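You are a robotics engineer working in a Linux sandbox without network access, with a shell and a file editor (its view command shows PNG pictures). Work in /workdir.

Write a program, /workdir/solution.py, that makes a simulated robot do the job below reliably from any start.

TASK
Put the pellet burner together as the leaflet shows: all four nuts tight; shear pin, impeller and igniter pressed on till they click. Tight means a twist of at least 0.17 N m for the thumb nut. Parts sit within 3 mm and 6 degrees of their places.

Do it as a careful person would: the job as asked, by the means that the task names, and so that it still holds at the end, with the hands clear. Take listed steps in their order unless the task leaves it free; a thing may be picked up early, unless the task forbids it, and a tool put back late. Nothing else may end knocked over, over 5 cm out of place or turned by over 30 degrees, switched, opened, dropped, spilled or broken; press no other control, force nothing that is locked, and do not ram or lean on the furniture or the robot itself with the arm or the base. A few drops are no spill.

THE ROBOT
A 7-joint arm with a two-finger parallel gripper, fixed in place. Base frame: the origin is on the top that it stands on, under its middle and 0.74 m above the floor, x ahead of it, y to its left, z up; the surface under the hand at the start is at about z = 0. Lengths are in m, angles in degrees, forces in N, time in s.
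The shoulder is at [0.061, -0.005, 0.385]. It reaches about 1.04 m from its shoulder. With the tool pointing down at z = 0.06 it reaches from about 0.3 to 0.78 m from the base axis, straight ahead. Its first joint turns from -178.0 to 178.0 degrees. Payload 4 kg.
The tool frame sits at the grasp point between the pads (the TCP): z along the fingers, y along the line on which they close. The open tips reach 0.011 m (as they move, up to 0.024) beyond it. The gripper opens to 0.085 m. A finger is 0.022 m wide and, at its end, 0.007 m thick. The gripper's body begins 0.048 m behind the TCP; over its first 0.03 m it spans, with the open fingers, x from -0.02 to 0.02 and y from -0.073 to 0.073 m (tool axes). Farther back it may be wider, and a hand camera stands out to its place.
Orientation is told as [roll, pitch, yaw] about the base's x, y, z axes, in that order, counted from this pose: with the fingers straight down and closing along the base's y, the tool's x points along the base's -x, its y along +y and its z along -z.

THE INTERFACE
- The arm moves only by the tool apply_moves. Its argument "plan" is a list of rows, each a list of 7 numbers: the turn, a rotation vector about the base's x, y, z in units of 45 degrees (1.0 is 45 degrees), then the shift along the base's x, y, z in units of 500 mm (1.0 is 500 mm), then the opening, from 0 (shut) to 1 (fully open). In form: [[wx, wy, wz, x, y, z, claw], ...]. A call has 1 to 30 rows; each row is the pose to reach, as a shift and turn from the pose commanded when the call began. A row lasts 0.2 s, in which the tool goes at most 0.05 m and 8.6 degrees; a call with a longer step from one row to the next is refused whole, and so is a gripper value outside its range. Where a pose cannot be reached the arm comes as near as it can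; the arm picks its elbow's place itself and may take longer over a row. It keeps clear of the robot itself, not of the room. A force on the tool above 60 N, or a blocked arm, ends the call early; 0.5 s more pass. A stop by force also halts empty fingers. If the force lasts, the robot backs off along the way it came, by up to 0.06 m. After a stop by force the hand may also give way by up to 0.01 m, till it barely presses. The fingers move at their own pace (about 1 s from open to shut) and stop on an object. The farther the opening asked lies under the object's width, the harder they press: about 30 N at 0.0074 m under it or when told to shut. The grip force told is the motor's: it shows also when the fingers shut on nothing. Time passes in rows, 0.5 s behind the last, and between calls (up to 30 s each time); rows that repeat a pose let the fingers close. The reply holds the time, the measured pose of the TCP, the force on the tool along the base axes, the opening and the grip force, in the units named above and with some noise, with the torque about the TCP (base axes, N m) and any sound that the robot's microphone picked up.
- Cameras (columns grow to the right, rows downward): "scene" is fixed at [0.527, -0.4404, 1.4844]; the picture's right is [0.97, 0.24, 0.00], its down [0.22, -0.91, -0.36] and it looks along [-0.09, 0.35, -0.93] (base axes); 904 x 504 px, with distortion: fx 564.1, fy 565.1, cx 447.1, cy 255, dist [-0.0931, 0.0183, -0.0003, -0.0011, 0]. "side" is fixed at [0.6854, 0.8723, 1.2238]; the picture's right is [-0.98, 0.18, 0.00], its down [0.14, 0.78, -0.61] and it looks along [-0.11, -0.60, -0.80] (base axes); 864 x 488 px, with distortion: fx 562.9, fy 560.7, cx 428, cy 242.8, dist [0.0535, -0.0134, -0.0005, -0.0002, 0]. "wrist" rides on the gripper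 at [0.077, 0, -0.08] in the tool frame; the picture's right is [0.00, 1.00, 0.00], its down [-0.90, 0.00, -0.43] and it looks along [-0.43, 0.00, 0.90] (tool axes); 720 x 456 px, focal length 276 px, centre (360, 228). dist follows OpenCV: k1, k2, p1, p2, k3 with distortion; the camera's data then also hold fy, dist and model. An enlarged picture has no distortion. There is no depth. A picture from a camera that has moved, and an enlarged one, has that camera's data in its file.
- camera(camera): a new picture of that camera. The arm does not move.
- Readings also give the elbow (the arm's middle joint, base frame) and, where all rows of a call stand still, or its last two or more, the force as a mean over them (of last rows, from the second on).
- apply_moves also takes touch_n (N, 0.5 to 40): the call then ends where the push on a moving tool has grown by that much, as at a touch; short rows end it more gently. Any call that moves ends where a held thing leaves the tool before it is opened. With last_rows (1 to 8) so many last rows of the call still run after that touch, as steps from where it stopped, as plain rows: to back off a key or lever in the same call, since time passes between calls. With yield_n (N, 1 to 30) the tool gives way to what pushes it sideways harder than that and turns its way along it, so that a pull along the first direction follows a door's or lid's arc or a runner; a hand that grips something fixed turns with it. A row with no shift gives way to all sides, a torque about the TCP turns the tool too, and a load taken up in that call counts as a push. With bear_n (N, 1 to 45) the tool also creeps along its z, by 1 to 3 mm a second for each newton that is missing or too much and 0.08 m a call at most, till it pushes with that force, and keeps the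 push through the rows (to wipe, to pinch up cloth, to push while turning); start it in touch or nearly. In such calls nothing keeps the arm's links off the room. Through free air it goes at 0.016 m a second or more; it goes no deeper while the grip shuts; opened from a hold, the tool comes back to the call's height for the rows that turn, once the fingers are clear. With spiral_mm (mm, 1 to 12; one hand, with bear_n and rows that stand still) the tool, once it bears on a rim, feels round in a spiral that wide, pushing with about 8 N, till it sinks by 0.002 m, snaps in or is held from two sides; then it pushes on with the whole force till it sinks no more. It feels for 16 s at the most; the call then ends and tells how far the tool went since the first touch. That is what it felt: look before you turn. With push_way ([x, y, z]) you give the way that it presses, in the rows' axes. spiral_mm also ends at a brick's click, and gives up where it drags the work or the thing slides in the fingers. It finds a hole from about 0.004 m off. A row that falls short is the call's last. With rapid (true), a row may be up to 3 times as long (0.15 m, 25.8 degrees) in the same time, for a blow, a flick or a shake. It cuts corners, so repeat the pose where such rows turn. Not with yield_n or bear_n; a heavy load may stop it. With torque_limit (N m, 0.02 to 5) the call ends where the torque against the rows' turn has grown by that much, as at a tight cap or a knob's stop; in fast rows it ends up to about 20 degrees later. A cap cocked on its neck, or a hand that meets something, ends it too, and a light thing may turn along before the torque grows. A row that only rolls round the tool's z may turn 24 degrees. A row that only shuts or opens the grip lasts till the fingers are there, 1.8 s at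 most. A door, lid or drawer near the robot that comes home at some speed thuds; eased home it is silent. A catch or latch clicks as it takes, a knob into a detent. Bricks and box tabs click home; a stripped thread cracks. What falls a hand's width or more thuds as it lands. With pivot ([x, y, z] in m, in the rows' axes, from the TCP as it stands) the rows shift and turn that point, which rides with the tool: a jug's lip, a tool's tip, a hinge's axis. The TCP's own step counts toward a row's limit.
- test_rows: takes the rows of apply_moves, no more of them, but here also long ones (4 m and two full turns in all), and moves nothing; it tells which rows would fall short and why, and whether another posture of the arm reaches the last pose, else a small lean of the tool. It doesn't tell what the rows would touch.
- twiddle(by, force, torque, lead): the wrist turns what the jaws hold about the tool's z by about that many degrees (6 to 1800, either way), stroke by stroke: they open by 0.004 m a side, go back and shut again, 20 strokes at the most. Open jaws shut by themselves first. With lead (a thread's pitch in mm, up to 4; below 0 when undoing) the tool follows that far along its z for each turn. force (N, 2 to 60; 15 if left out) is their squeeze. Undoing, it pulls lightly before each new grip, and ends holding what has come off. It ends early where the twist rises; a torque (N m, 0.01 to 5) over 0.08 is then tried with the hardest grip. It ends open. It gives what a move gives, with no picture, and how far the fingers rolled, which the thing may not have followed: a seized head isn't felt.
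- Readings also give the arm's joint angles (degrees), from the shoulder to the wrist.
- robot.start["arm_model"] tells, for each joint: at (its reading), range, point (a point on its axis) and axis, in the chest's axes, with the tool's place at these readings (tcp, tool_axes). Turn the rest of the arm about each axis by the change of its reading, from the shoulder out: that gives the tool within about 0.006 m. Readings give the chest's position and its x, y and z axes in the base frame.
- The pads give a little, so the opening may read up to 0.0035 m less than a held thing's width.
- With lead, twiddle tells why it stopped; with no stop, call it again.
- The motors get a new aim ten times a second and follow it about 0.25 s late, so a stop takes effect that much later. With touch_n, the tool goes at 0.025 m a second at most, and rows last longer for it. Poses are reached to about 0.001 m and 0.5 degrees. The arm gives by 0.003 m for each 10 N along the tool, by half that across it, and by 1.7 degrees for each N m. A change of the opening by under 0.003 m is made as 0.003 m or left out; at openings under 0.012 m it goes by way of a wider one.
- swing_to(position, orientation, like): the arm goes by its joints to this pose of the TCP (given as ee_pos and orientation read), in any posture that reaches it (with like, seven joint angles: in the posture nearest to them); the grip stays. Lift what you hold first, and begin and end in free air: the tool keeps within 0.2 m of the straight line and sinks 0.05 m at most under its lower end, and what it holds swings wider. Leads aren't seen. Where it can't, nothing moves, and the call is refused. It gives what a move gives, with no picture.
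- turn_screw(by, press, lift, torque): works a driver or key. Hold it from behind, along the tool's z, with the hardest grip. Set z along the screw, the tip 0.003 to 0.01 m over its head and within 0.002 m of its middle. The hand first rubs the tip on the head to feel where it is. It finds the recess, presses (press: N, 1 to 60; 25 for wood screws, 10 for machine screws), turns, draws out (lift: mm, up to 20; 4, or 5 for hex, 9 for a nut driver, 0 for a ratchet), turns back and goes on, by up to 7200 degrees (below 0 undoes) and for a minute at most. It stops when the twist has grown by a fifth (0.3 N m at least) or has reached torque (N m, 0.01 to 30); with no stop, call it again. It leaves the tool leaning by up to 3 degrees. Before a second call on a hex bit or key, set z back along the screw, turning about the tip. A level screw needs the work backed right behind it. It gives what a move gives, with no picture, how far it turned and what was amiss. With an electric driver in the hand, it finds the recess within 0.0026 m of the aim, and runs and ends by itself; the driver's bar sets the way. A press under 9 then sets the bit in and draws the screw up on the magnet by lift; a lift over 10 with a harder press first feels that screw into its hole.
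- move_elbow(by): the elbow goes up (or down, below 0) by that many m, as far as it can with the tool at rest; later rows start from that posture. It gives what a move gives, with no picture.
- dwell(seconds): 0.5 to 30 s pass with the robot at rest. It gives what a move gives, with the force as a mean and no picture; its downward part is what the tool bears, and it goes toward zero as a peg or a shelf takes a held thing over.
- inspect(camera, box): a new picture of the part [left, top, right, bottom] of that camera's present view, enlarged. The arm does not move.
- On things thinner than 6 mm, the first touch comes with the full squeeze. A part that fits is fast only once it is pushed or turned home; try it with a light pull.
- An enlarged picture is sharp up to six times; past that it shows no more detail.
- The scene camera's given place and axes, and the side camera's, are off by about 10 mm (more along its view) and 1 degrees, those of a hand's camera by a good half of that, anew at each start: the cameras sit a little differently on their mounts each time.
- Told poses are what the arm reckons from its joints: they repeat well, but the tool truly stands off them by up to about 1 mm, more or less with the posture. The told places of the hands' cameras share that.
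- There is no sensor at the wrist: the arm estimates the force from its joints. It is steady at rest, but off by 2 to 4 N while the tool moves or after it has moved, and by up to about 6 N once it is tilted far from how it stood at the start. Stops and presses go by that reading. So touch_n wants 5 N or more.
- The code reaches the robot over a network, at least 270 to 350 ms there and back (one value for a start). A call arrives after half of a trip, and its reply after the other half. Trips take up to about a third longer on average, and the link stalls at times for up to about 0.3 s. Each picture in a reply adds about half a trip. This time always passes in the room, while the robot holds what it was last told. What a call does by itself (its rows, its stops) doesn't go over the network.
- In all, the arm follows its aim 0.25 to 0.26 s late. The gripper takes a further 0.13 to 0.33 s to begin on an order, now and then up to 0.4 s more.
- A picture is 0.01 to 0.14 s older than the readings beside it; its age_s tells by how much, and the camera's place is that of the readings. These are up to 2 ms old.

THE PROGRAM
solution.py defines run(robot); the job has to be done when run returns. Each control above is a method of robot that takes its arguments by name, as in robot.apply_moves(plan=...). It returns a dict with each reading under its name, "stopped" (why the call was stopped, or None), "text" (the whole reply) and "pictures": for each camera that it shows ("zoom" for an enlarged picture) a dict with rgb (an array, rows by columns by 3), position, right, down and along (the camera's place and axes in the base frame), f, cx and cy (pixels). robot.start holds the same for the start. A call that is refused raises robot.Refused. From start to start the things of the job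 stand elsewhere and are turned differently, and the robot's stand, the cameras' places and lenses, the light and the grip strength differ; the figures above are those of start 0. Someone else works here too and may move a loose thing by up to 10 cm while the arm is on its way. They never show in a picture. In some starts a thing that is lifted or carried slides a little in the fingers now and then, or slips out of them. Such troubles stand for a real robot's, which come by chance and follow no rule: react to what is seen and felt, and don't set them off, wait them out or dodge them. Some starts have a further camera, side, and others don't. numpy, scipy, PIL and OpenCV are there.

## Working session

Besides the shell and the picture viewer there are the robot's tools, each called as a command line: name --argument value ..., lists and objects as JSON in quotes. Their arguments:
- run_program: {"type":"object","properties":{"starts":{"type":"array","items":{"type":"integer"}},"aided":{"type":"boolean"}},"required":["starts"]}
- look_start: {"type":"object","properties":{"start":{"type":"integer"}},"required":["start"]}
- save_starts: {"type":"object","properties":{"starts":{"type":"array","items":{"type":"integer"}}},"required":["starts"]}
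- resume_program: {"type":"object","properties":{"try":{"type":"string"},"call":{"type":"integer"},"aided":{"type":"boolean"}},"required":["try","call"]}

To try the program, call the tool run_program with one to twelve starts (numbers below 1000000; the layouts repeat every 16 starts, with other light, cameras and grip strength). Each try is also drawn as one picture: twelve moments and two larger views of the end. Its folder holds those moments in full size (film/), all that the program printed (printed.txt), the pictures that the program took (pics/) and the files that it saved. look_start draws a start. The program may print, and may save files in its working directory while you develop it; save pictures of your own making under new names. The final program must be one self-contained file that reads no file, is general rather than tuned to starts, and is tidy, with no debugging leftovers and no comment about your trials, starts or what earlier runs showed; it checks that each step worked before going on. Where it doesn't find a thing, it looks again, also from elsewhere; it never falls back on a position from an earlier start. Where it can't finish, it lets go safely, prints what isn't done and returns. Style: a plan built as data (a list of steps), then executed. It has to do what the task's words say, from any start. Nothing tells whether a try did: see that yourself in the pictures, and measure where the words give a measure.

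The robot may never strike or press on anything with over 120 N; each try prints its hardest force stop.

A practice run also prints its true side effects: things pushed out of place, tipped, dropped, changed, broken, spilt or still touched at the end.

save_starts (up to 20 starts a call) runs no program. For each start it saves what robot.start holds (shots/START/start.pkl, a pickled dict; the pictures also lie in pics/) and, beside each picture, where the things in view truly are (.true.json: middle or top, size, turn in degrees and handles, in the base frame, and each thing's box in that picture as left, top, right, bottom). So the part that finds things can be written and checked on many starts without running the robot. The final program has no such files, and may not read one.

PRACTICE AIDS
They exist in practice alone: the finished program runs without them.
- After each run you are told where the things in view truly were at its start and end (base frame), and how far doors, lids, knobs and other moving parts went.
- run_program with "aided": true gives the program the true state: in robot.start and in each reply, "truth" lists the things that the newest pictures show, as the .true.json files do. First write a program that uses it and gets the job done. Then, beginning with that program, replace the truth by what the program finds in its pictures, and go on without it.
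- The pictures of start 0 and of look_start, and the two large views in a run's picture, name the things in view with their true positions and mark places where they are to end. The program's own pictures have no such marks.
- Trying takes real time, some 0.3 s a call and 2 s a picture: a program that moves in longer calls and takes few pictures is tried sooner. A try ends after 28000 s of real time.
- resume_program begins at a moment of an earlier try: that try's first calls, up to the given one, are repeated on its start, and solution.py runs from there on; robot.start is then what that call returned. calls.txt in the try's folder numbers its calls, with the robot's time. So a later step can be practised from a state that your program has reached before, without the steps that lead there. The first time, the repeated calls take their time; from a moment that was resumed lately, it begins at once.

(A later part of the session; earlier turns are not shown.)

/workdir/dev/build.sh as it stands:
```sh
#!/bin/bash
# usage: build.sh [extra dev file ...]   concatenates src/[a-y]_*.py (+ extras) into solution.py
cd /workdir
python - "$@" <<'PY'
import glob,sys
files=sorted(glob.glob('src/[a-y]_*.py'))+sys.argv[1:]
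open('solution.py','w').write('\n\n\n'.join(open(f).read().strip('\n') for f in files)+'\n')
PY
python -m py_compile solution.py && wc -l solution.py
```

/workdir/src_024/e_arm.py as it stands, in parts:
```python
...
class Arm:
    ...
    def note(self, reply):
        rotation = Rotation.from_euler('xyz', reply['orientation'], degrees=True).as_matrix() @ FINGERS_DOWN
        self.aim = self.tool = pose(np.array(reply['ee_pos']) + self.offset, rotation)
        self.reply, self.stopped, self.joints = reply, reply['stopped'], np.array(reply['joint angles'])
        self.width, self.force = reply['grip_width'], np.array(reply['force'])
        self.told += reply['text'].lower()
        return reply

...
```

```bash
cd /workdir; cat src/b_shapes.py src/c_parts.py
```

```text
# ---------------------------------------------------------------- edge models

@dataclass
class Piece:
    """A convex solid (or, without planes, a line drawn on one).  An edge row holds both ends, the normals of
    both faces, and whether it shows only as an outline."""
    edges: np.ndarray
    planes: np.ndarray = None
    corners: np.ndarray = None
    colour: str = None

    def moved(self, T):
        R, t, e = T[:3, :3], T[:3, 3], self.edges
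        edges = np.hstack([apply(T, e[:, 0:3]), apply(T, e[:, 3:6]), e[:, 6:9] @ R.T, e[:, 9:12] @ R.T, e[:, 12:]])
        if self.planes is None:
            return Piece(edges)
        normals = self.planes[:, :3] @ R.T
        return Piece(edges, np.c_[normals, self.planes[:, 3] + normals @ t], apply(T, self.corners), self.colour)


def circle(r, x=0.0, y=0.0, n=24):
    a = np.arange(n) * 2 * np.pi / n
    return np.c_[x + r * np.cos(a), y + r * np.sin(a)]


def rect(x0, x1, y0, y1):
    return np.array([[x0, y0], [x1, y0], [x1, y1], [x0, y1]], float)


def square(half, x=0.0):
    return rect(x - half, x + half, -half, half)


def loft(foot, z0, top, z1, colour=None, show='fst'):
    """The solid between two outlines; show names the edges to use: foot, sides, top, or the top as an outline only."""
    n = len(foot)
    low, high = np.c_[foot, np.full(n, z0)] * MM, np.c_[top, np.full(n, z1)] * MM
    side = unit(np.cross(np.roll(low, -1, 0) - low, high - low))
    up, flag = np.tile(UP, (n, 1)), np.zeros((n, 1))
    rows = {'f': np.hstack([low, np.roll(low, -1, 0), side, -up, flag]),
            't': np.hstack([high, np.roll(high, -1, 0), side, up, flag]),
            'o': np.hstack([high, np.roll(high, -1, 0), side, up, flag + 1]),
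            's': np.hstack([low, high, side, np.roll(side, 1, 0), flag + (n > 4)])}
    planes = np.vstack([np.c_[side, (side * low).sum(1)], [0, 0, 1, z1 * MM], [0, 0, -1, -z0 * MM]])
    return Piece(np.vstack([rows[k] for k in show] or [np.zeros((0, 13))]), planes, np.vstack([low, high]), colour)


def box(x0, x1, y0, y1, z0, z1, colour=None, show='fst'):
    return loft(rect(x0, x1, y0, y1), z0, rect(x0, x1, y0, y1), z1, colour, show)


def cylinder(r, z0, z1, x=0.0, y=0.0, colour=None, show='fst', n=24, top=None):
    return loft(circle(r, x, y, n), z0, circle(top or r, x, y, n), z1, colour, show)


def rounded(profile, colour=None, show='so'):
    """Cones stacked through (r, z) points, whose joints show as an outline only; show holds for the lowest."""
    cones = [cylinder(r, z0, z1, colour=colour, show='so' if k else show, top=top)
             for k, ((r, z0), (top, z1)) in enumerate(zip(profile, profile[1:]))]
    for cone, above in zip(cones, cones[1:]):
        cone.edges[-24:, 9:12] = above.edges[-24:, 6:9]
    return cones


def fillet(r, z, size):
    """The profile of a rounded upper edge."""
    return [(r - size + size * np.cos(angle), z - size + size * np.sin(angle)) for angle in np.linspace(0, np.pi / 2, 4)]


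def line(outline, z, facing=1.0):
    """A closed outline on a level face, such as the rim of a hole."""
    p = np.c_[outline, np.full(len(outline), z)] * MM
    up = np.tile(UP * facing, (len(p), 1))
    return Piece(np.hstack([p, np.roll(p, -1, 0), up, up, np.zeros((len(p), 1))]))


def dotted(starts, ends, gap):
    """Points at most gap apart along line segments."""
    counts = np.ceil(np.linalg.norm(ends - starts, axis=1) / gap).astype(int) + 1
    return np.vstack([np.linspace(a, b, n) for a, b, n in zip(starts, ends, counts)])


class Model:
    def __init__(self, pieces):
        self.pieces = pieces
        self.edges = np.vstack([p.edges for p in pieces])
        self.solids = [p for p in pieces if p.planes is not None]
        self.corners = np.vstack([p.corners for p in self.solids])
        self.low, self.high = self.corners.min(0), self.corners.max(0)
        self.middle = (self.low + self.high) / 2
        self.radius = np.linalg.norm(self.corners - self.middle, axis=1).max()
        self.planes = np.vstack([p.planes for p in self.solids])
        self.first = np.cumsum([0] + [len(p.planes) for p in self.solids[:-1]])

    def wire(self):
        """Points along all edges."""
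        lines = [self.edges[:, :6]]
        for low, high in (np.split(solid.corners, 2) for solid in self.solids):
            lines += [np.hstack(pair) for pair in ((low, high), (low, np.roll(low, 1, 0)), (high, np.roll(high, 1, 0)))]
        lines = np.vstack(lines)
        return np.unique(dotted(lines[:, :3], lines[:, 3:], max(3 * MM, self.radius / 70)).round(4), axis=0)

    def entry(self, eye, points, grow=0.0):
        """For each ray from eye and each solid: the share of the way to its point at which it enters, or inf."""
        normals = self.planes[:, :3]
        rate = (points - eye) @ normals.T
        rate[np.abs(rate) < 1e-12] = 1e-12
        share = (self.planes[:, 3] + grow - normals @ eye) / rate
        enter = np.maximum.reduceat(np.where(rate < 0, share, -np.inf), self.first, axis=1)
        leave = np.minimum.reduceat(np.where(rate > 0, share, np.inf), self.first, axis=1)
        return np.where((enter < leave) & (leave > 0), enter, np.inf)

    def hides(self, eye, points, grow=-0.25 * MM):
        return self.entry(eye, points, grow).min(1) < 1

    def distance(self, points):
        """Roughly how far points lie outside the model; below 0 inside."""
        over = points @ self.planes[:, :3].T - self.planes[:, 3]
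        return np.maximum.reduceat(over, self.first, axis=1).min(1)


# ---------------------------------------------------------------- the burner's parts (mm, origin under the middle)

DECK = 60.0      # height of the chassis' top, which is the origin of the chassis
AXIS = -17.5     # the auger's line on the chassis
FAN_AT, POT_AT, IGNITER_AT = (-20.0, 60.8), (112.3, AXIS), (158.7, 27.7)
FAN_STUDS = [(FAN_AT[0] + d, FAN_AT[1] + d) for d in (-24.6, 24.6)]
POT_STUDS = [(POT_AT[0], AXIS + d) for d in (62.4, -62.4)]
LYING = pose(rotation=turn([0, 90, 0]))


def stud(r, height, x, y, foot=0.0):
    neck = height - 0.6 * r
    return [cylinder(r, foot, neck, x, y, show='s', n=12), cylinder(r, neck, height, x, y, show='t', n=12, top=0.65 * r)]


def corner_holes(z, facing=1):
    return [line(circle(3.5, x, y, 12), z, facing) for x in (-24.6, 24.6) for y in (-24.6, 24.6)]


def chassis_model():
    pieces = [box(-180.3, 180.3, -97.9, 97.9, -DECK, 0, show='t'), line(circle(20.3, *FAN_AT, 20), 0),
              line(circle(32.7, *POT_AT, 20), 0), line(circle(5.8, *IGNITER_AT, 20), 0),
              box(-52.1, 76.2, AXIS - 16.6, AXIS + 16.6, 0, 4.7, show='t'),
              box(-72.2, -55.3, AXIS - 17.1, AXIS + 17.1, 0, 7, show='t')]
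    for side, fan, pot in zip((-1, 1), FAN_STUDS, POT_STUDS):
        def span(a, b):
            return sorted((AXIS + side * a, AXIS + side * b))
        pieces += stud(4, 16.1, -145.6, AXIS + side * 36.1) + stud(2.5, 46, *fan) + stud(2.5, 17.2, *pot)
        pieces += [box(-52.1, 76.2, *span(16.6, 20.6), 0, 17.4, show='s'),
                   loft(rect(-52.1, 76.2, *span(16.6, 20.6)), 17.4, rect(-52.1, 76.2, *span(16.6, 18.7)), 21.2,
                        show='t'),
                   box(-54.9, -51.4, *span(21, 26.5), 0, 8, show=''), box(75.4, 78.9, *span(21, 26.5), 0, 8, show='')]
        pieces += [box(x - 12, x + 12, *sorted((side * 97.9, side * 121)), -DECK, 7 - DECK, show='') for x in (-130, 130)]
    return Model(pieces)


def fan_model():
    return Model([box(-30, 30, -30, 30, 0, 25, 'dark'), line(circle(26.9, n=32), 25), line(circle(26.9, n=32), 0, -1),
                  cylinder(9.8, 24, 25.2, colour='blue', show='t')] + corner_holes(25) + corner_holes(0, -1))


def guard_model():
    rings = [line(circle(r), 6.8) for r in (21.4, 18.8, 14.4, 11.7)]
    return Model([box(-30, 30, -30, 30, 0, 6.8, 'blue', 'fs'), line(square(30), 8)] + rings + corner_holes(8))


def pot_model():
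    return Model([cylinder(27.9, 0, 5, show='f', n=32, top=31.1), cylinder(31.1, 5, 59.3, 0, 0, 'dark', 'st', 32),
                  line(circle(28, n=32), 59.3), box(-12, 12, -74.2, 74.2, 45, 48, 'dark', 'ft')]
                 + [line(circle(3.6, 0, y, 12), 48) for y in (-62.3, 62.3)])


def nut_model():
    return Model([cylinder(6.6, 0, 11.8, colour='yellow', show='fs'), cylinder(12.6, 11.8, 23, colour='yellow', n=12),
                  line(circle(2.8, n=12), 23)])


def bearing_model():
    return Model([box(-5.9, 5.9, -15, 15, 0, 12, 'white'), box(-5.9, 5.9, -15, -6.9, 12, 27.6, 'white', 'st'),
                  box(-5.9, 5.9, 6.9, 15, 12, 27.6, 'white', 'st')])


def motor_model():
    coupling = [box(21.4, 56, -10, 10, 5.8, 12.5, 'grey', 'fs'), line(circle(3.3, 43.1, 0, 12), 12.5)]
    for side in (-1, 1):
        wall, lip = (rect(21.4, 56, *sorted((side * inner, side * 10))) for inner in (6.7, 8.1))
        coupling += [loft(wall, 12.5, wall, 21.9, show='s'), loft(wall, 21.9, lip, 24.7, show='st')]
    return Model([box(-21.8, 21.8, -46.1, 46.1, 0, 3.9, 'grey', 't'), box(-21.4, 21.4, -24.3, 24.3, 3.9, 38.4, 'grey', 'so'),
                  box(-19.75, 19.75, -8, 21.8, 38.4, 58.3, 'grey', 'st'), box(-13.5, 13.5, -23.4, -8, 40, 55.7, 'orange', 'o'),
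                  cylinder(8, 58.3, 62.5, 0, 6, 'yellow'), *stud(2.5, 74.6, 0, 6, 62.5), *coupling,
                  line(circle(5, 0, -36.2, 12), 3.9), line(circle(5, 0, 36.2, 12), 3.9)])


def auger_model():
    """Its origin is the middle of the pin hole; it lies along x."""
    pieces = [box(-11.8, 15.9, -6, 6, -5.9, 5.9, 'grey'), cylinder(5.9, 15.9, 174.4, 0, 0, 'grey', 'st').moved(LYING),
              line(circle(3.3, n=12), 5.9), line(circle(3.3, n=12), -5.9, -1)]
    turns = np.linspace(0, 5, 101)
    out = np.c_[0 * turns, np.cos(2 * np.pi * turns), np.sin(2 * np.pi * turns)]
    for start in (51.9, 54.0):
        rim = (13.9 * out + np.outer(start + 24 * turns, [1, 0, 0])) * MM
        pieces.append(Piece(np.hstack([rim[:-1], rim[1:], out[:-1], out[1:], np.zeros((100, 1))])))
    return Model(pieces)


def impeller_model():
    blade = box(7, 26.3, -7.15, 7.15, -0.9, 0.9, 'white').moved(pose([0, 0, 4.3 * MM], turn([30, 0, 0])))
    return Model(rounded([(8.1, 0), *fillet(8.1, 22, 2.3)], 'white') + [blade.moved(pose(yaw=60 * k)) for k in range(6)])


def pin_model():
    shaft = rounded([(1.5, 0), (2.4, 1.4), (2.4, 18)], show='fso')
    return Model(shaft + rounded([(9, 18), *fillet(9, 31.1, 2.2)], 'red', 'fso'))


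def igniter_model():
    rod = rounded([(3, 0), (4.6, 1.8), (4.6, 48.2)], show='fso')
    return Model(rod + rounded([(8.55, 48.2), (8.55, 72.4), (5.1, 76.4)], 'white', 'fso') + [line(circle(5.1), 76.4)])


def cover_model():
    return Model([box(-62.1, 62.1, -24.4, 24.4, 36.4, 39.3, 'red', 't'), box(-62.1, 62.1, -24.4, -21.5, 0, 39.2, 'red', 'fs'),
                  box(-62.1, 62.1, 21.5, 24.4, 0, 39.2, 'red', 'fs'), box(-50.1, -18.3, -15.9, 15.9, 39.3, 46.8, show='st'),
                  line(square(13.2, -34.2), 46.8)])


def spreader_model():
    return Model([cylinder(26.2, 0, 8.5, show='fs'), cylinder(31.2, 8.5, 11.6), cylinder(27.4, 31.8, 42.1, colour='steel', n=32),
                  cylinder(27, 42.1, 46, colour='steel', show='', top=8), cylinder(20, 11.6, 31.8, show='')])


def funnel_model():
    return Model([loft(square(10.8), 0, square(12.2), 9, show='f'), loft(square(14.2), 9, square(26), 32, show=''),
                  box(-26.1, 26.1, -26.1, 26.1, 32, 46.1, 'grey', 'ft'), line(square(24), 46.1)])


def block_model():
    return Model([box(-39.9, 39.9, -20.1, 20.1, 0, 56, 'wood')])


def rest_model():
    """The low wooden rest of the auger."""
    return Model([box(-85.5, 85.5, -22.5, 22.5, 0, 6, 'wood', 't'), box(-78.5, -56.5, -22.5, 22.5, 6, 14, 'wood', 't')])


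def mug_model():
    return Model([cylinder(38.5, 0, 94, colour='yellow'), line(circle(35), 94)])


def leaflet_model():
    sheet = box(-210, 210, 0, 299, -2, 0, show='t').moved(pose([0, 0, 6 * MM], turn([60, 0, 0])))
    return Model([sheet, box(-210, 210, 0, 190, 0, 6, show=''), box(-210, 210, 140, 190, 6, 235, show='')])


def base_model():
    """The robot's own foot, plate, column and mast."""
    return Model([cylinder(122, 0, 69), box(-127, 122, -131, 217, 69, 103), cylinder(55, 103, 430, 60, 0, n=12),
                  cylinder(52, 103, 120, -55, 168, n=12), cylinder(38, 120, 900, -55, 168, n=12)])


def room_model():
    """The table that the chassis is screwed to, and the wall behind it."""
    return Model([box(-650, 650, -425, 450, -300, 0), box(-1200, 1200, 450, 900, 0, 1500)])


def at_mm(x, y, z):
    return pose(np.array([x, y, z]) * MM)


IN_STAND = {'igniter': at_mm(-20, 0, 8), 'pin': at_mm(20, 0, 38)}
CHASSIS, LEAFLET, BASE, ROOM = chassis_model(), leaflet_model(), base_model(), room_model()
MAST, MUG_HANDLE = Model([cylinder(58, 120, 1100, -55, 168, n=12)]), Model([cylinder(72, 15, 85, n=12)])


def hand_boxes(opening):
    """Boxes (x0, x1, y0, y1, z0, z1; mm in the tool frame) round the hand and wrist at this opening (m)."""
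    half, tip = opening / MM / 2, tip_reach(opening) / MM
    knuckle = 57 + 0.39 * half
    finger = [(-11, 11, half, half + 7.5, tip - 20, tip), (-11, 11, half, half + 13, tip - 38, tip - 20),
              (-14, 14, half + 3, half + 24, tip - 48, tip - 38), (-20, 20, half + 2, half + 31, tip - 62, tip - 48),
              (-20, 20, 0, knuckle, -95, min(tip - 62, -48))]
    mirrored = [(x0, x1, -y1, -y0, z0, z1) for x0, x1, y0, y1, z0, z1 in finger]
    body = [(-40, 40, -42, 42, -142, -68), (-47, 47, -47, 47, -355, -142), (30, 108, -24, 24, -122, -68),
            (-64, -30, -28, 28, -135, -68), (30, 88, -52, 52, -180, -135)]
    return np.array(finger + mirrored + body)


def tip_reach(opening):
    """How far the finger tips stand beyond the tool point at this opening."""
    return (np.sqrt(57.15 ** 2 - (opening / MM / 2 - 4.9) ** 2) - 32.4) * MM


@functools.cache
def finger_model(opening):
    return Model([box(*b, show='') for b in hand_boxes(opening)[[0, 1, 2, 3, 5, 6, 7, 8]]])
```

```bash
cd /workdir; cat src/d_vision.py src/d_w_search.py
```

```text
# ---------------------------------------------------------------- pictures and fitting

WRIST_CAMERA = pose([0.077, 0, -0.07935], np.array([[0, -0.90275, -0.43016], [1, 0, 0], [0, -0.43016, 0.90275]]))
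WRIST_F, WRIST_SIZE = 276.1, np.array([720.0, 456.0])


class Camera:
    """The wrist camera, whose true place is its told place moved by mount."""

    def __init__(self, told, mount, opening, f=WRIST_F, centre=WRIST_SIZE / 2, size=WRIST_SIZE):
        self.told, self.tool = told, told @ inverse(WRIST_CAMERA)
        self.f, self.centre, self.size = f, centre, size
        self.fingers = (finger_model(round(opening, 3)), self.tool)
        self.set_mount(mount)

    def set_mount(self, mount):
        self.camera = self.told @ mount
        self.eye = self.camera[:3, 3]

    def local(self, points):
        return (points - self.eye) @ self.camera[:3, :3]

    def project(self, points):
        q = self.local(points)
        return q[..., :2] / np.maximum(q[..., 2:], 1e-3) * self.f + self.centre

    def pixel(self, point):
        """The size of a pixel at this point."""
        return max(self.local(point)[2], 0.02) / self.f

    def inside(self, uv, margin=2):
        return np.all((uv > margin) & (uv < self.size - margin), axis=-1)

    def on_level(self, uv, z):
        rays = np.c_[(uv - self.centre) / self.f, np.ones(len(uv))] @ self.camera[:3, :3].T
        return self.eye + rays * ((z - self.eye[2]) / np.minimum(rays[:, 2:], -1e-3))

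    def sees(self, points, others=()):
        """Which points lie in the picture and behind neither the fingers nor the other (model, pose) pairs."""
        seen = self.inside(self.project(points))
        for (model, T), grow in [(self.fingers, 1 * MM)] + [(other, -0.25 * MM) for other in others]:
            back = inverse(T)
            eye, local = apply(back, self.eye), apply(back, points)
            ways = unit(local - eye)
            near = seen & (np.linalg.norm(np.cross(ways, model.middle - eye), axis=1) < model.radius + 2 * MM)
            if near.any():
                seen[near] = ~model.hides(eye, local[near], grow)
        return seen


class View(Camera):
    """A wrist picture."""

    def __init__(self, picture, mount, opening):
        axes = np.stack([picture['right'], picture['down'], picture['along']], 1)
        self.rgb = np.asarray(picture['rgb'])
        super().__init__(pose(picture['position'], Rotation.from_matrix(axes).as_matrix()), mount, opening, picture['f'],
                         np.array([picture['cx'], picture['cy']]), np.array(self.rgb.shape[1::-1]))
        self.fields, self.wiped = {}, np.zeros(self.rgb.shape[:2], bool)

    def log(self):
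        return cv2.GaussianBlur(np.log(self.rgb.astype(np.float32) + 20), (0, 0), 0.7)

    def slope(self, axis):
        return cv2.Sobel(self.log, cv2.CV_32F, 1 - axis, axis, scale=0.125)

    def grain(self):
        return float(np.median(np.linalg.norm(self.slope(0)[::3, ::3], axis=2))) + 0.002

    def directions(self):
        """At each pixel: the edge's direction as a doubled-angle vector, and how clear the edge is."""
        gx, gy = self.slope(0), self.slope(1)
        xx, yy, xy = (gx * gx).sum(2), (gy * gy).sum(2), (gx * gy).sum(2)
        return np.dstack([xx - yy, 2 * xy, xx + yy]) / (xx + yy + (3 * self.grain) ** 2)[..., None]

    def covered(self, things, margin=2):
        """A mask of the pixels that the (model, pose) pairs cover."""
        mask = np.zeros(self.rgb.shape[:2], np.uint8)
        for model, T in things:
            for solid in model.solids:
                corners = apply(T, solid.corners)
                if self.local(corners)[:, 2].max() > 0.02:
                    uv = np.clip(self.project(corners), -20000, 20000)
                    cv2.fillConvexPoly(mask, cv2.convexHull(np.int32(uv)), 1)
        return cv2.dilate(mask, np.ones((2 * margin + 1,) * 2, np.uint8)) > 0

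    def without(self, things):
        """The view without the edges that the (model, pose) pairs account for, so that nothing else is seen in these."""
        ways = np.float32(circle(1, n=8))
        likest, masks = (self.directions[..., :2] @ ways.T).argmax(2), np.zeros((len(ways), *self.wiped.shape), np.uint8)
        for model, T in things:
            points, normals = outline(model, T, self, 2 * MM, [other for other in things if other[0] is not model])
            for point, alike in zip(apply(T, points), doubled(normals) @ ways.T > 0.6):
                for k in np.flatnonzero(alike):
                    cv2.circle(masks[k], np.int32(self.project(point)).tolist(), round(2.5 * MM / self.pixel(point)), 1, -1)
        view = copy.copy(self)
        view.fields, view.wiped = {}, np.take_along_axis(masks, likest[None], 0)[0] > 0
        view.directions = self.directions * ~view.wiped[..., None]
        return view

    def field(self, blur):
        """The edges' directions, blurred over that many pixels and without those of the fingers."""
        blur = round(1.2 ** round(np.log(max(blur, 0.6)) / np.log(1.2)), 2)
        if blur not in self.fields:
            blurred = cv2.GaussianBlur(self.directions, (0, 0), blur)
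            self.fields[blur] = blurred[..., :2] / (0.6 * blurred[..., 2:] + 0.4) * ~self.covered([self.fingers])[..., None]
        return self.fields[blur]


def sample(image, u, v):
    return cv2.remap(image, np.float32(u - 0.5), np.float32(v - 0.5), cv2.INTER_LINEAR)


def mask_at(mask, uv):
    column, row = np.clip(uv, 0, np.array(mask.shape[::-1]) - 1).astype(int).T
    return mask[row, column]


def outline(model, T, view, gap, others=None):
    """Points (in the model's frame) every gap along the edges that the view shows, and the edges' normals in the
    picture.  With others None, only the model itself may hide them."""
    eye, e = apply(inverse(T), view.eye), model.edges
    first, second = (((eye - e[:, :3]) * e[:, k:k + 3]).sum(1) > 0 for k in (6, 9))
    e = e[np.where(e[:, 12] > 0, first != second, first | second)]
    along = e[:, 3:6] - e[:, :3]
    length = np.linalg.norm(np.cross(along, unit(eye - e[:, :3])), axis=1) + 1e-9
    ends = np.cumsum(length)
    marks = np.arange(gap / 2, ends[-1], gap)
    index = np.searchsorted(ends, marks)
    points = e[index, 3:6] - along[index] * ((ends[index] - marks) / length[index])[:, None]
    keep = ~model.hides(eye, points)
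    if others is not None:
        keep &= view.sees(apply(T, points), others)
    points, along = points[keep], unit(along[index][keep])
    way = unit(view.project(apply(T, points + 1e-4 * along)) - view.project(apply(T, points)))
    return points, np.c_[-way[:, 1], way[:, 0]]


def doubled(normals):
    return np.c_[normals[:, 0] ** 2 - normals[:, 1] ** 2, 2 * normals[:, 0] * normals[:, 1]]


def scan(model, T, shifts, view, blur, gap, others=None):
    """How well the model's edges match the picture at pose T moved by each of the shifts (1 is perfect)."""
    points, normals = outline(model, T, view, gap, others)
    if len(points) < 5:
        return np.zeros(len(shifts))
    q = np.float32(view.local(apply(T, points)))
    directions = view.field(blur / view.pixel(apply(T, model.middle)))
    wanted, scores = np.float32(doubled(normals) - doubled(normals).mean(0)).ravel(), []
    for part in np.array_split(np.float32(shifts @ view.camera[:3, :3]), len(shifts) // 2000 + 1):
        scale = view.f / np.maximum(q[:, 2] + part[:, 2:], 1e-3)
        u, v = ((q[:, k] + part[:, k:k + 1]) * scale + view.centre[k] for k in (0, 1))
        scores.append(sample(directions, u, v).reshape(len(part), -1) @ wanted / len(points))
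    return np.concatenate(scores)


def grid(*spans, step):
    """All points within plus or minus the spans."""
    axes = [np.arange(-int(span / step), int(span / step) + 1) * step for span in spans]
    return np.stack(np.meshgrid(*axes, indexing='ij'), -1).reshape(-1, len(spans))


def find_edges(view, uv, normals, reach):
    """Offset along each normal to the likeliest edge within reach pixels, and how clear that edge is."""
    steps = np.arange(-np.ceil(reach) - 1, np.ceil(reach) + 1.1, 0.5)
    across = np.c_[normals[:, 1], -normals[:, 0]]
    spots = uv[:, None] + normals[:, None] * steps[:, None]
    profile = sum(sample(view.log, *np.moveaxis(spots + k * across[:, None], 2, 0)) for k in (-1.5, 0, 1.5)) / 3
    slope = np.linalg.norm(profile[:, 2:] - profile[:, :-2], axis=2)
    before, here, after, steps = slope[:, :-2], slope[:, 1:-1], slope[:, 2:], steps[2:-2]
    merit = np.where((here >= before) & (here > after), np.sqrt(here) * np.exp(-1.4 * (steps / reach) ** 2), 0)
    best = (np.arange(len(uv)), merit.argmax(1))
    bend = np.minimum(before[best] - 2 * here[best] + after[best], -1e-9)
    clear = np.clip((here[best] - 1.5 * view.grain) / (8 * view.grain), 0, 1) * (merit[best] > 0)
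    return steps[best[1]] + np.clip(0.25 * (before[best] - after[best]) / bend, -0.5, 0.5), clear


def edge_misses(model, T, view, reach, others):
    """Edge points, the normals of their planes of sight, how far beside them the picture's edges lie, weights."""
    pixel = view.pixel(apply(T, model.middle))
    gap = max(3 * pixel, model.radius / 60)
    points, normals = outline(model, T, view, gap, others)
    if len(points) == 0:
        return np.zeros((0, 3)), np.zeros((0, 3)), np.zeros(0), np.zeros(0)
    points = apply(T, points)
    uv, depth = view.project(points), view.local(points)[:, 2]
    offset, clear = find_edges(view, uv, normals, max(reach / pixel, 1.8))
    lateral = np.c_[normals, -((uv - view.centre) / view.f * normals).sum(1)] @ view.camera[:3, :3].T
    noise = 0.15 * MM + 0.2 * depth / view.f
    return points, lateral, offset * depth / view.f, clear * gap / (5 * MM) / noise ** 2


def robust_solve(J, miss, weight, scale, stiffness, strain):
    """Least squares that disregards misses well beyond scale, with a spring on each unknown."""
    step = np.zeros(J.shape[1])
    for soft in (4, 2, 1, 1, 1):
        w = weight / (1 + ((miss - J @ step) / (soft * scale)) ** 2) ** 2
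        step = np.linalg.solve(J.T @ (J * w[:, None]) + np.diag(stiffness), J.T @ (w * miss) - stiffness * strain)
    return step


def spread(x, y, z, roll, pitch, yaw):
    """How far a fit may stray from its first guess: mm along and degrees about three axes."""
    return np.r_[np.array([x, y, z]) * MM, np.radians([roll, pitch, yaw])]


def refine(model, T, views, stray, reaches, others=(), axes=np.eye(3), guess=None, pivot=None):
    """Moves pose T until the model's edges lie on those of the views; stray tells how far from guess, in axes."""
    guess = T if guess is None else guess
    pivot = model.middle if pivot is None else pivot
    for reach in reaches:
        found = [edge_misses(model, T, view, reach * MM, others) for view in views]
        points, lateral, miss, weight = (np.concatenate(column) for column in zip(*found))
        centre = apply(T, pivot)
        J = np.hstack([lateral @ axes, np.cross(points - centre, lateral) @ axes])
        strain = np.r_[(centre - apply(guess, pivot)) @ axes, np.radians(turn_of(T @ inverse(guess))) @ axes]
        scale = max(0.4 * reach * MM, 0.7 * min(view.pixel(centre) for view in views))
        step = robust_solve(J, miss, weight, scale, 1 / stray ** 2, strain)
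        T = shifted(turned(T, np.degrees(axes @ step[3:]), centre), axes @ step[:3])
    return T


def match(model, T, views, others=()):
    """The share of the model's visible edges that the views bear out, and the share of them that is visible."""
    hits, moot, seen, whole = 0.0, 0, 0, 0
    for view in views:
        pixel = view.pixel(apply(T, model.middle))
        gap = max(2 * pixel, model.radius / 60)
        points, normals = outline(model, T, view, gap)
        shown = view.sees(apply(T, points), others)
        whole += len(points)
        if shown.any():
            uv, normals = view.project(apply(T, points[shown])), normals[shown]
            slack = max(0.35 * MM / pixel, 0.9)
            offset, clear = find_edges(view, uv, normals, 2.5 * slack)
            uv = uv + normals * offset[:, None]
            facing = (unit(sample(view.field(0.8), uv[:, :1], uv[:, 1:])[:, 0]) * doubled(normals)).sum(1)
            wiped = mask_at(view.wiped, uv)
            hits += (np.minimum(2 * clear, 1) * (facing > 0.75) * ~wiped * np.exp(-0.5 * (offset / slack) ** 2)).sum()
            moot, seen = moot + wiped.sum(), seen + shown.sum()
    return hits / max(seen - 0.7 * moot, 1), seen / max(whole, 1)


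def fit_chassis(view, guess, reach):
    """The chassis' pose in one view whose camera may be off, within about reach of the guess."""
    shifts = grid(reach, reach, reach, step=reach / 7)
    best = shifts[scan(CHASSIS, guess, shifts, view, reach / 10, 8 * MM, ()).argmax()]
    return refine(CHASSIS, shifted(guess, best), [view], spread(10, 10, 10, 1.5, 1.5, 2), (6, 5, 4, 3, 2, 1.5, 1, 1))


def find_chassis(view):
    """The likeliest pose of the chassis in a view from high above, and how well it matches."""
    below = view.on_level(view.centre[None], DECK * MM)[0]
    shifts = grid(0.6, 0.6, 0, step=0.01)
    shifts = shifts[view.inside(view.project(below + shifts), 20)]
    trials = []
    for yaw in range(0, 360, 3):
        scores = scan(CHASSIS, pose(below, yaw=yaw), shifts, view, 5 * MM, 22 * MM)
        trials.append((scores.max(), pose(below + shifts[scores.argmax()], yaw=yaw)))
    trials.sort(key=lambda trial: -trial[0])
    places = [T @ pose(yaw=half) for _, T in trials[:12] for half in (0, 180)]
    fits = [refine(CHASSIS, T, [view], spread(20, 20, 15, 0.7, 0.7, 5), (14, 10, 7, 5, 3, 3)) for T in places]
    return max(((T, np.prod(np.power(match(CHASSIS, T, [view]), [1, 0.3]))) for T in fits), key=lambda fit: fit[1])


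def calibrate(views, fits):
    """The level chassis' pose and the camera's offset from its told place that explain the chassis' fits best."""
    marks = grid(0.16, 0.08, 0, step=0.04)
    shown = [view.inside(view.project(apply(T, marks))) for view, T in zip(views, fits)]
    seen = [view.local(apply(T, marks[keep])) for view, T, keep in zip(views, fits, shown)]

    def unpack(x):
        return pose([x[0], x[1], DECK * MM], yaw=x[2]), pose(x[3:6], turn(x[6:9]))

    def misses(x):
        chassis, mount = unpack(x)
        rows = [x[3:6] / 0.02, x[6:9] / 2]
        for view, keep, q in zip(views, shown, seen):
            p = apply(inverse(view.told @ mount) @ chassis, marks[keep])
            rows.append(((p[:, :2] / p[:, 2:] - q[:, :2] / q[:, 2:]) / 0.004).ravel())
        return np.concatenate(rows)

    return unpack(least_squares(misses, np.r_[fits[0][:2, 3], yaw_of(fits[0]), np.zeros(6)], x_scale='jac',
                                loss='soft_l1', f_scale=0.5).x)
# ---------------------------------------------------------------- finding things on the table

HUES = {'table': (0, 0), 'grey': (-0.145, 0.13), 'yellow': (0, -0.46), 'red': (0.8, 0.06), 'blue': (-0.57, 0.53),
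        'wood': (0.12, -0.16)}


def colour_masks(view, table):
    """A mask for each colour name, in which glare counts too; table holds points that mostly show the bare table."""
    smooth = cv2.GaussianBlur(np.log(view.rgb.astype(np.float32) + 12), (0, 0), 1.5)
    uv = view.project(table)
    smooth -= np.median(sample(smooth, uv[:, :1], uv[:, 1:])[:, 0], 0)
    light, hue = smooth[..., 1], smooth[..., ::2] - smooth[..., 1:2]
    nearest = np.argmin([np.linalg.norm(hue - np.float32(value), axis=2) for value in HUES.values()], 0)
    masks = {name: nearest == k for k, name in enumerate(HUES)}
    masks['grey'] |= masks['table'] & (np.abs(light) > 0.9)
    masks['dark'], masks['white'] = masks['grey'] & (light < -0.3), masks['grey'] & (light > 0.1)
    masks['steel'] = masks['grey'] & (light > -0.8)
    masks['orange'] = masks['red'] | masks['yellow'] | masks['wood']
    glare = cv2.dilate(np.uint8(view.rgb[..., :2].min(2) > 245), np.ones((3, 3), np.uint8)) > 0
    return {name: mask | glare for name, mask in masks.items()}


def colour_match(model, T, view, masks, others):
    """The share of the model's coloured faces that has the right colour in the view."""
    eye = apply(inverse(T), view.eye)
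    points = model.low + (model.high - model.low) * np.random.default_rng(0).random((400, 3))
    entry = model.entry(eye, points)
    shown = np.isfinite(entry.min(1)) & view.sees(apply(T, points), others)
    colours = np.array([solid.colour or '' for solid in model.solids])[entry.argmin(1)][shown]
    uv = view.project(apply(T, points[shown]))
    right = sum(mask_at(masks[colour], uv[colours == colour]).sum() for colour in set(colours) - {''})
    return right / max((colours != '').sum(), 1)


def search(kind, model, rest, view, masks, spots, others):
    """Likely poses, with their scores, of a part that lies like rest with its middle over one of the spots."""
    middle = apply(rest, model.middle)
    grown = cv2.morphologyEx(np.uint8(masks[kind.colour]), cv2.MORPH_OPEN, np.ones((3, 3), np.uint8))
    grown = cv2.morphologyEx(grown, cv2.MORPH_CLOSE, np.ones((35, 35), np.uint8))
    grown = cv2.dilate(grown, np.ones((7 + 6 * (tilt_of(rest) > 1),) * 2, np.uint8)) > 0
    spots = spots[mask_at(grown, view.project(spots + middle[2] * UP))]
    cells = np.unique(np.floor(spots / [0.08, 0.08, 0.05]), axis=0, return_inverse=True)[1]
    yaws = np.arange(0, max(kind.period, 1) if abs(rest[2, 2]) > 0.99 else 360, min(15, 0.42 / model.radius))
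    trials = []
    for cell in set(cells):
        here = spots[cells == cell]
        centre, best = here.mean(0), []
        for yaw in yaws:
            T = pose(centre, yaw=yaw) @ shifted(rest, -middle * [1, 1, 0])
            end_on = kind.rolls and abs(T[:3, 0] @ unit(view.eye - centre)) > 0.8
            if not end_on:
                scores = scan(model, T, here - centre, view, 1.6 * MM, model.radius / 10)
                best.append((scores.max(), shifted(T, here[scores.argmax()] - centre)))
        trials += sorted(best, key=lambda trial: -trial[0])[:3]
    found = []
    for _, T in sorted(trials, key=lambda trial: -trial[0])[:6 + 3 * kind.count]:
        perched = apply(T, model.wire)[:, 2].min() > DECK * MM / 2 or (kind.rolls and tilt_of(rest) > 1)
        T = refine(model, T, [view], spread(5, 5, *((4, 4, 4) if perched else (1, 0.5, 0.5)), 8), (4, 3, 2, 2), others)
        hit, seen = match(model, T, [view], others)
        found.append((hit / kind.usual * min(1, seen / 0.75) * colour_match(model, T, view, masks, others) ** 0.5, T))
    return found


def find_leaflet(chassis, views):
    """It stands behind the fan's side of the chassis and faces it."""
    shifts = grid(0.25, 0.07, 0, step=0.005) @ chassis[:3, :3].T
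    sheet, trials = apply(chassis @ at_mm(0, 240, -DECK), LEAFLET.wire), []
    views = sorted(views, key=lambda view: -view.sees(sheet, [(BASE, np.eye(4))]).sum())[:2]
    for yaw in range(-12, 13, 2):
        T = chassis @ at_mm(0, 240, -DECK) @ pose(yaw=yaw)
        scores = sum(scan(LEAFLET, T, shifts, view, 3 * MM, 8 * MM) for view in views)
        trials.append((scores.max(), shifted(T, shifts[scores.argmax()])))
    T = max(trials, key=lambda trial: trial[0])[1]
    return refine(LEAFLET, T, views, spread(10, 10, 0.1, 0.01, 0.01, 3), (8, 6, 4, 3))
```

```bash
cd /workdir; dev/build.sh; awk 'length>130{print FILENAME": "FNR": "length}' solution.py; python - <<'E'
import ast,re,collections
s=open('solution.py').read(); t=ast.parse(s)
names=collections.Counter(re.findall(r'[A-Za-z_]\w*',s))
defs=set()
for n in ast.walk(t):
    if isinstance(n,(ast.FunctionDef,ast.ClassDef)): defs.add(n.name)
    elif isinstance(n,ast.Name) and isinstance(n.ctx,ast.Store): defs.add(n.id)
    elif isinstance(n,ast.Attribute) and isinstance(n.ctx,ast.Store): defs.add(n.attr)
    elif isinstance(n,ast.arg): defs.add(n.arg)
    elif isinstance(n,ast.alias): defs.add(n.asname or n.name)
print([d for d in defs if names[d]<2])
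loads=collections.Counter(n.attr for n in ast.walk(t) if isinstance(n,ast.Attribute) and isinstance(n.ctx,ast.Load))
print('stored never loaded',{n.attr for n in ast.walk(t) if isinstance(n,ast.Attribute) and isinstance(n.ctx,ast.Store) and not loads[n.attr]})
for f in ast.walk(t):
    if isinstance(f,ast.FunctionDef):
        used={n.id for n in ast.walk(f) if isinstance(n,ast.Name) and isinstance(n.ctx,ast.Load)}
        st={n.id for n in ast.walk(f) if isinstance(n,ast.Name) and isinstance(n.ctx,ast.Store)}|{a.arg for a in f.args.args}
        un=st-used-{'_','self'}
        if un: print(f.name,un)
E
grep -n "open(\|print(\|truth\|start[0-9]\|trial" solution.py | grep -v "trials\|lambda trial"
```

```text
2484 solution.py
[]
stored never loaded {'joints'}
1989:    def reopen(self):
2424:            fitter.reopen()
2450:            print(f'{fitter.step.part}: {trouble}')
2481:        print('The burner is put together.')
2483:        print(f'Stopped, as {trouble}. Not fitted: {", ".join(fitter.step.part for fitter in left_to_do(fitters))}.')
```

```bash
cd /workdir; dev/ed.sh <<'E'
sub('src/e_arm.py','''        self.reply, self.stopped, self.joints = reply, reply['stopped'], np.array(reply['joint angles'])
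        self.width, self.force = reply['grip_width'], np.array(reply['force'])
''','''        self.reply, self.stopped = reply, reply['stopped']
        self.width, self.force = reply['grip_width'], np.array(reply['force'])
''')
E
grep -n "\.joints" src/*.py dev/z_log.py; cat dev/z_log.py | head -120
```

```text
import resource, time, traceback, pickle
np.set_printoptions(precision=2, suppress=True, linewidth=200)
_LOG = open('log.txt', 'w')
_NAMES = {'fire pot': 'pot', 'flame spreader': 'spreader', 'combustion fan': 'fan', 'fan guard': 'guard', 'auger motor': 'motor', 'nylon bearing': 'bearing', 'auger': 'auger', 'auger cover': 'cover', 'pellet funnel': 'funnel', 'thumb nut': 'nut', 'cooling impeller': 'impeller', 'igniter rod': 'igniter', 'shear pin': 'pin'}
_S = dict(n=0, pic=0, truth=[], t=0)
def log(*a):
    print(f"[{_S['n']} {_S['t']:.0f}s]", *a, file=_LOG, flush=True)
def _show(T):
    r = turn_of(pose(yaw=-yaw_of(T)) @ T)
    return f"({T[0,3]*1e3:.1f} {T[1,3]*1e3:.1f} {T[2,3]*1e3:.1f} | {np.round(r[:2] if abs(r[2]) < 0.1 else r, 1)} {yaw_of(T):.1f})"
def _diff(A, B): return f"d{(A[:3,3]-B[:3,3])*1e3} r{turn_of(A@inverse(B))}"
def _vs(thing):
    c = [t for t in _S['truth'] if _NAMES.get(t['name']) == thing.kind.name]
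    if not c: return ''
    t = min(c, key=lambda t: np.linalg.norm(thing.middle - t['centre']))
    return f"vs-truth {(thing.middle - t['centre'])*1e3} yaw {wrap(yaw_of(thing.pose)-t['yaw'], thing.kind.period or 1):.0f} tilt {t['tilt']}"
class _Robot:
    def __init__(s, r): s.r, s.start, s.Refused = r, r.start, r.Refused
    def __getattr__(s, name):
        def f(**kw):
            _S['n'] += 1
            try: rep = getattr(s.r, name)(**kw)
            except s.Refused as e:
                _S['n'] -= 1; log('REFUSED', name, str(e)[:300]); raise
            if rep.get('truth'): _S['truth'] = rep['truth']['things'] if isinstance(rep['truth'], dict) else rep['truth']
            if 't' in rep: _S['t'] = rep['t']
            if 'ee_pos' in rep:
                opts = {k: v for k, v in kw.items() if k not in ('plan', 'position', 'orientation', 'like')}
                extra = [l for l in rep['text'].split('\n') if l.split(':')[0] not in ('t', 'ee_pos', 'orientation', 'force', 'moment', 'grip_width', 'grip_force', 'joint angles', 'elbow', 'chest position', 'chest axes', 'truth', "joints allow a turn about the tool's z of") and l.strip()]
                log('   .', name, len(kw.get('plan', [])) or '', opts or '', 'p', (np.array(rep['ee_pos']) * 1e3).round(1), 'F', np.round(rep['force'], 0), 'Mz %.2f' % rep['moment'][2], 'w %.1f' % (rep['grip_width'] * 1e3), 'g %.0f' % rep['grip_force'], 'q', np.round(rep['joint angles']).astype(int), 'STOP' if rep['stopped'] else '', ' | '.join(extra).replace('; the commanded pose now lies on the row\'s line, as far along as the tool got', '').replace('the force on the tool changed by as much as was asked', 'touch')[:600])
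            return rep
        return f
def _wrap(cls, name, after=None, before=None):
    old = getattr(cls, name)
    def new(self, *a, **k):
        t0 = time.process_time()
        b = before(self, *a, **k) if before else None
        try: r = old(self, *a, **k)
        except Trouble as e:
            raise
        if after: log(name, after(self, r, b, *a, **k), '' if time.process_time() - t0 < 2 else 'cpu %.0f' % (time.process_time() - t0))
        return r
    setattr(cls, name, new)
_wrap(Scout, 'set_up', lambda s, r, b: f"{_show(s.bench.chassis)} mount {s.hand.mount[:3,3]*1e3} {turn_of(s.hand.mount)}")
_wrap(Scout, 'survey', lambda s, r, b, *a: f"stations {len(s.stations)} " + ' '.join(f"{t.kind.name}:{t.score:.2f}" for t in s.bench.things))
_wrap(Scout, 'look_round', lambda s, r, b, t: str(t*1e3))
_wrap(Scout, 'refit', lambda s, r, b, t, *a: f"{t.kind.name} {r:.2f} {_show(t.pose)} {_diff(t.pose, b)} {_vs(t)}", lambda s, t, *a: t.pose)
_wrap(Fitter, 'choose', lambda s, r, b, *a: f"== {s.step.part} " + (f"hold {_show(r[1].coming @ inverse(pose(rotation=FINGERS_DOWN)))} w {r[1].width*1e3:.0f} cost {r[1].cost:.1f} open {r[2]*1e3:.0f}" if r else 'NONE'))
_wrap(Fitter, 'gauge', lambda s, r, b, v: f"{_diff(s.hand.in_hand, b)} m {np.round(match(*s.hand.load.body, [v], s.bench.bodies([s.hand.load])), 2)} {_vs(s.hand.load)}", lambda s, v: s.hand.in_hand)
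_wrap(Fitter, 'sight_seat', lambda s, r, b, v: f"{_diff(s.seat(), b)} mouth {(s.mouth()-s.seat())[:2,3]*1e3} m {np.round(match(CHASSIS, s.bench.chassis, v, [t.body for t in s.bench.things]), 2)}", lambda s, v: s.seat())
_wrap(Fitter, 'sink', lambda s, r, b, by, *a: f"by {by:.1f} -> {s.height_of(s.hand.load):.1f} off {(s.hand.load.pose - s.seat())[:2,3]*1e3}")
_wrap(Fitter, 'check', lambda s, r, b, t, th: f"sits {t.kind.name} {t.score:.2f} {_show(inverse(s.bench.chassis) @ t.pose)} {_diff(t.pose, s.seated_like(t))} {_vs(t)}")
_wrap(Fitter, 'push_clear', lambda s, r, b, t: '')
def _snap(s):
    h = s.hand
    if h.load: return
    d = dict(chassis=h.bench.chassis, leaflet=h.bench.leaflet, things=[(t.kind.name, t.pose, t.seated) for t in h.bench.things], mount=h.mount, offset=h.offset,
             in_stand=s.scout.in_stand, kin=dict(h.kinematics.__dict__), opening=h.opening)
    pickle.dump(d, open(f"snap_{_S['n']}.pkl", 'wb')); log('FIT', s.step.part, 'snap', _S['n'])
_wrap(Fitter, 'fit', None, _snap)
_wrap(Fitter, 'screw_down', lambda s, r, b, t: _vs(t))
_wrap(Fitter, 'press_home', lambda s, r, b, t: '')
_wrap(Fitter, 'lay_aside', lambda s, r, b: '')
print = lambda *a, _p=print, **k: _p(*a, **k) if k else (_p(*a), log('PRINT', *a))
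_run = run
def run(robot):
    try: _run(_Robot(robot))
    except Exception:
        log(traceback.format_exc()); print(traceback.format_exc()[-600:])
    log('END rss', resource.getrusage(0).ru_maxrss // 1000, 'cpu', int(time.process_time()))
```

```bash
cd /workdir; dev/build.sh; rm -rf src_025; cp -r src src_025; cp solution.py /tmp/solution_025.py; md5sum solution.py; grep -c "_LOG\|_wrap" solution.py
```

```text
2484 solution.py
91b87cf1e993760f6a4e099fd6ed45cb  solution.py
0
```

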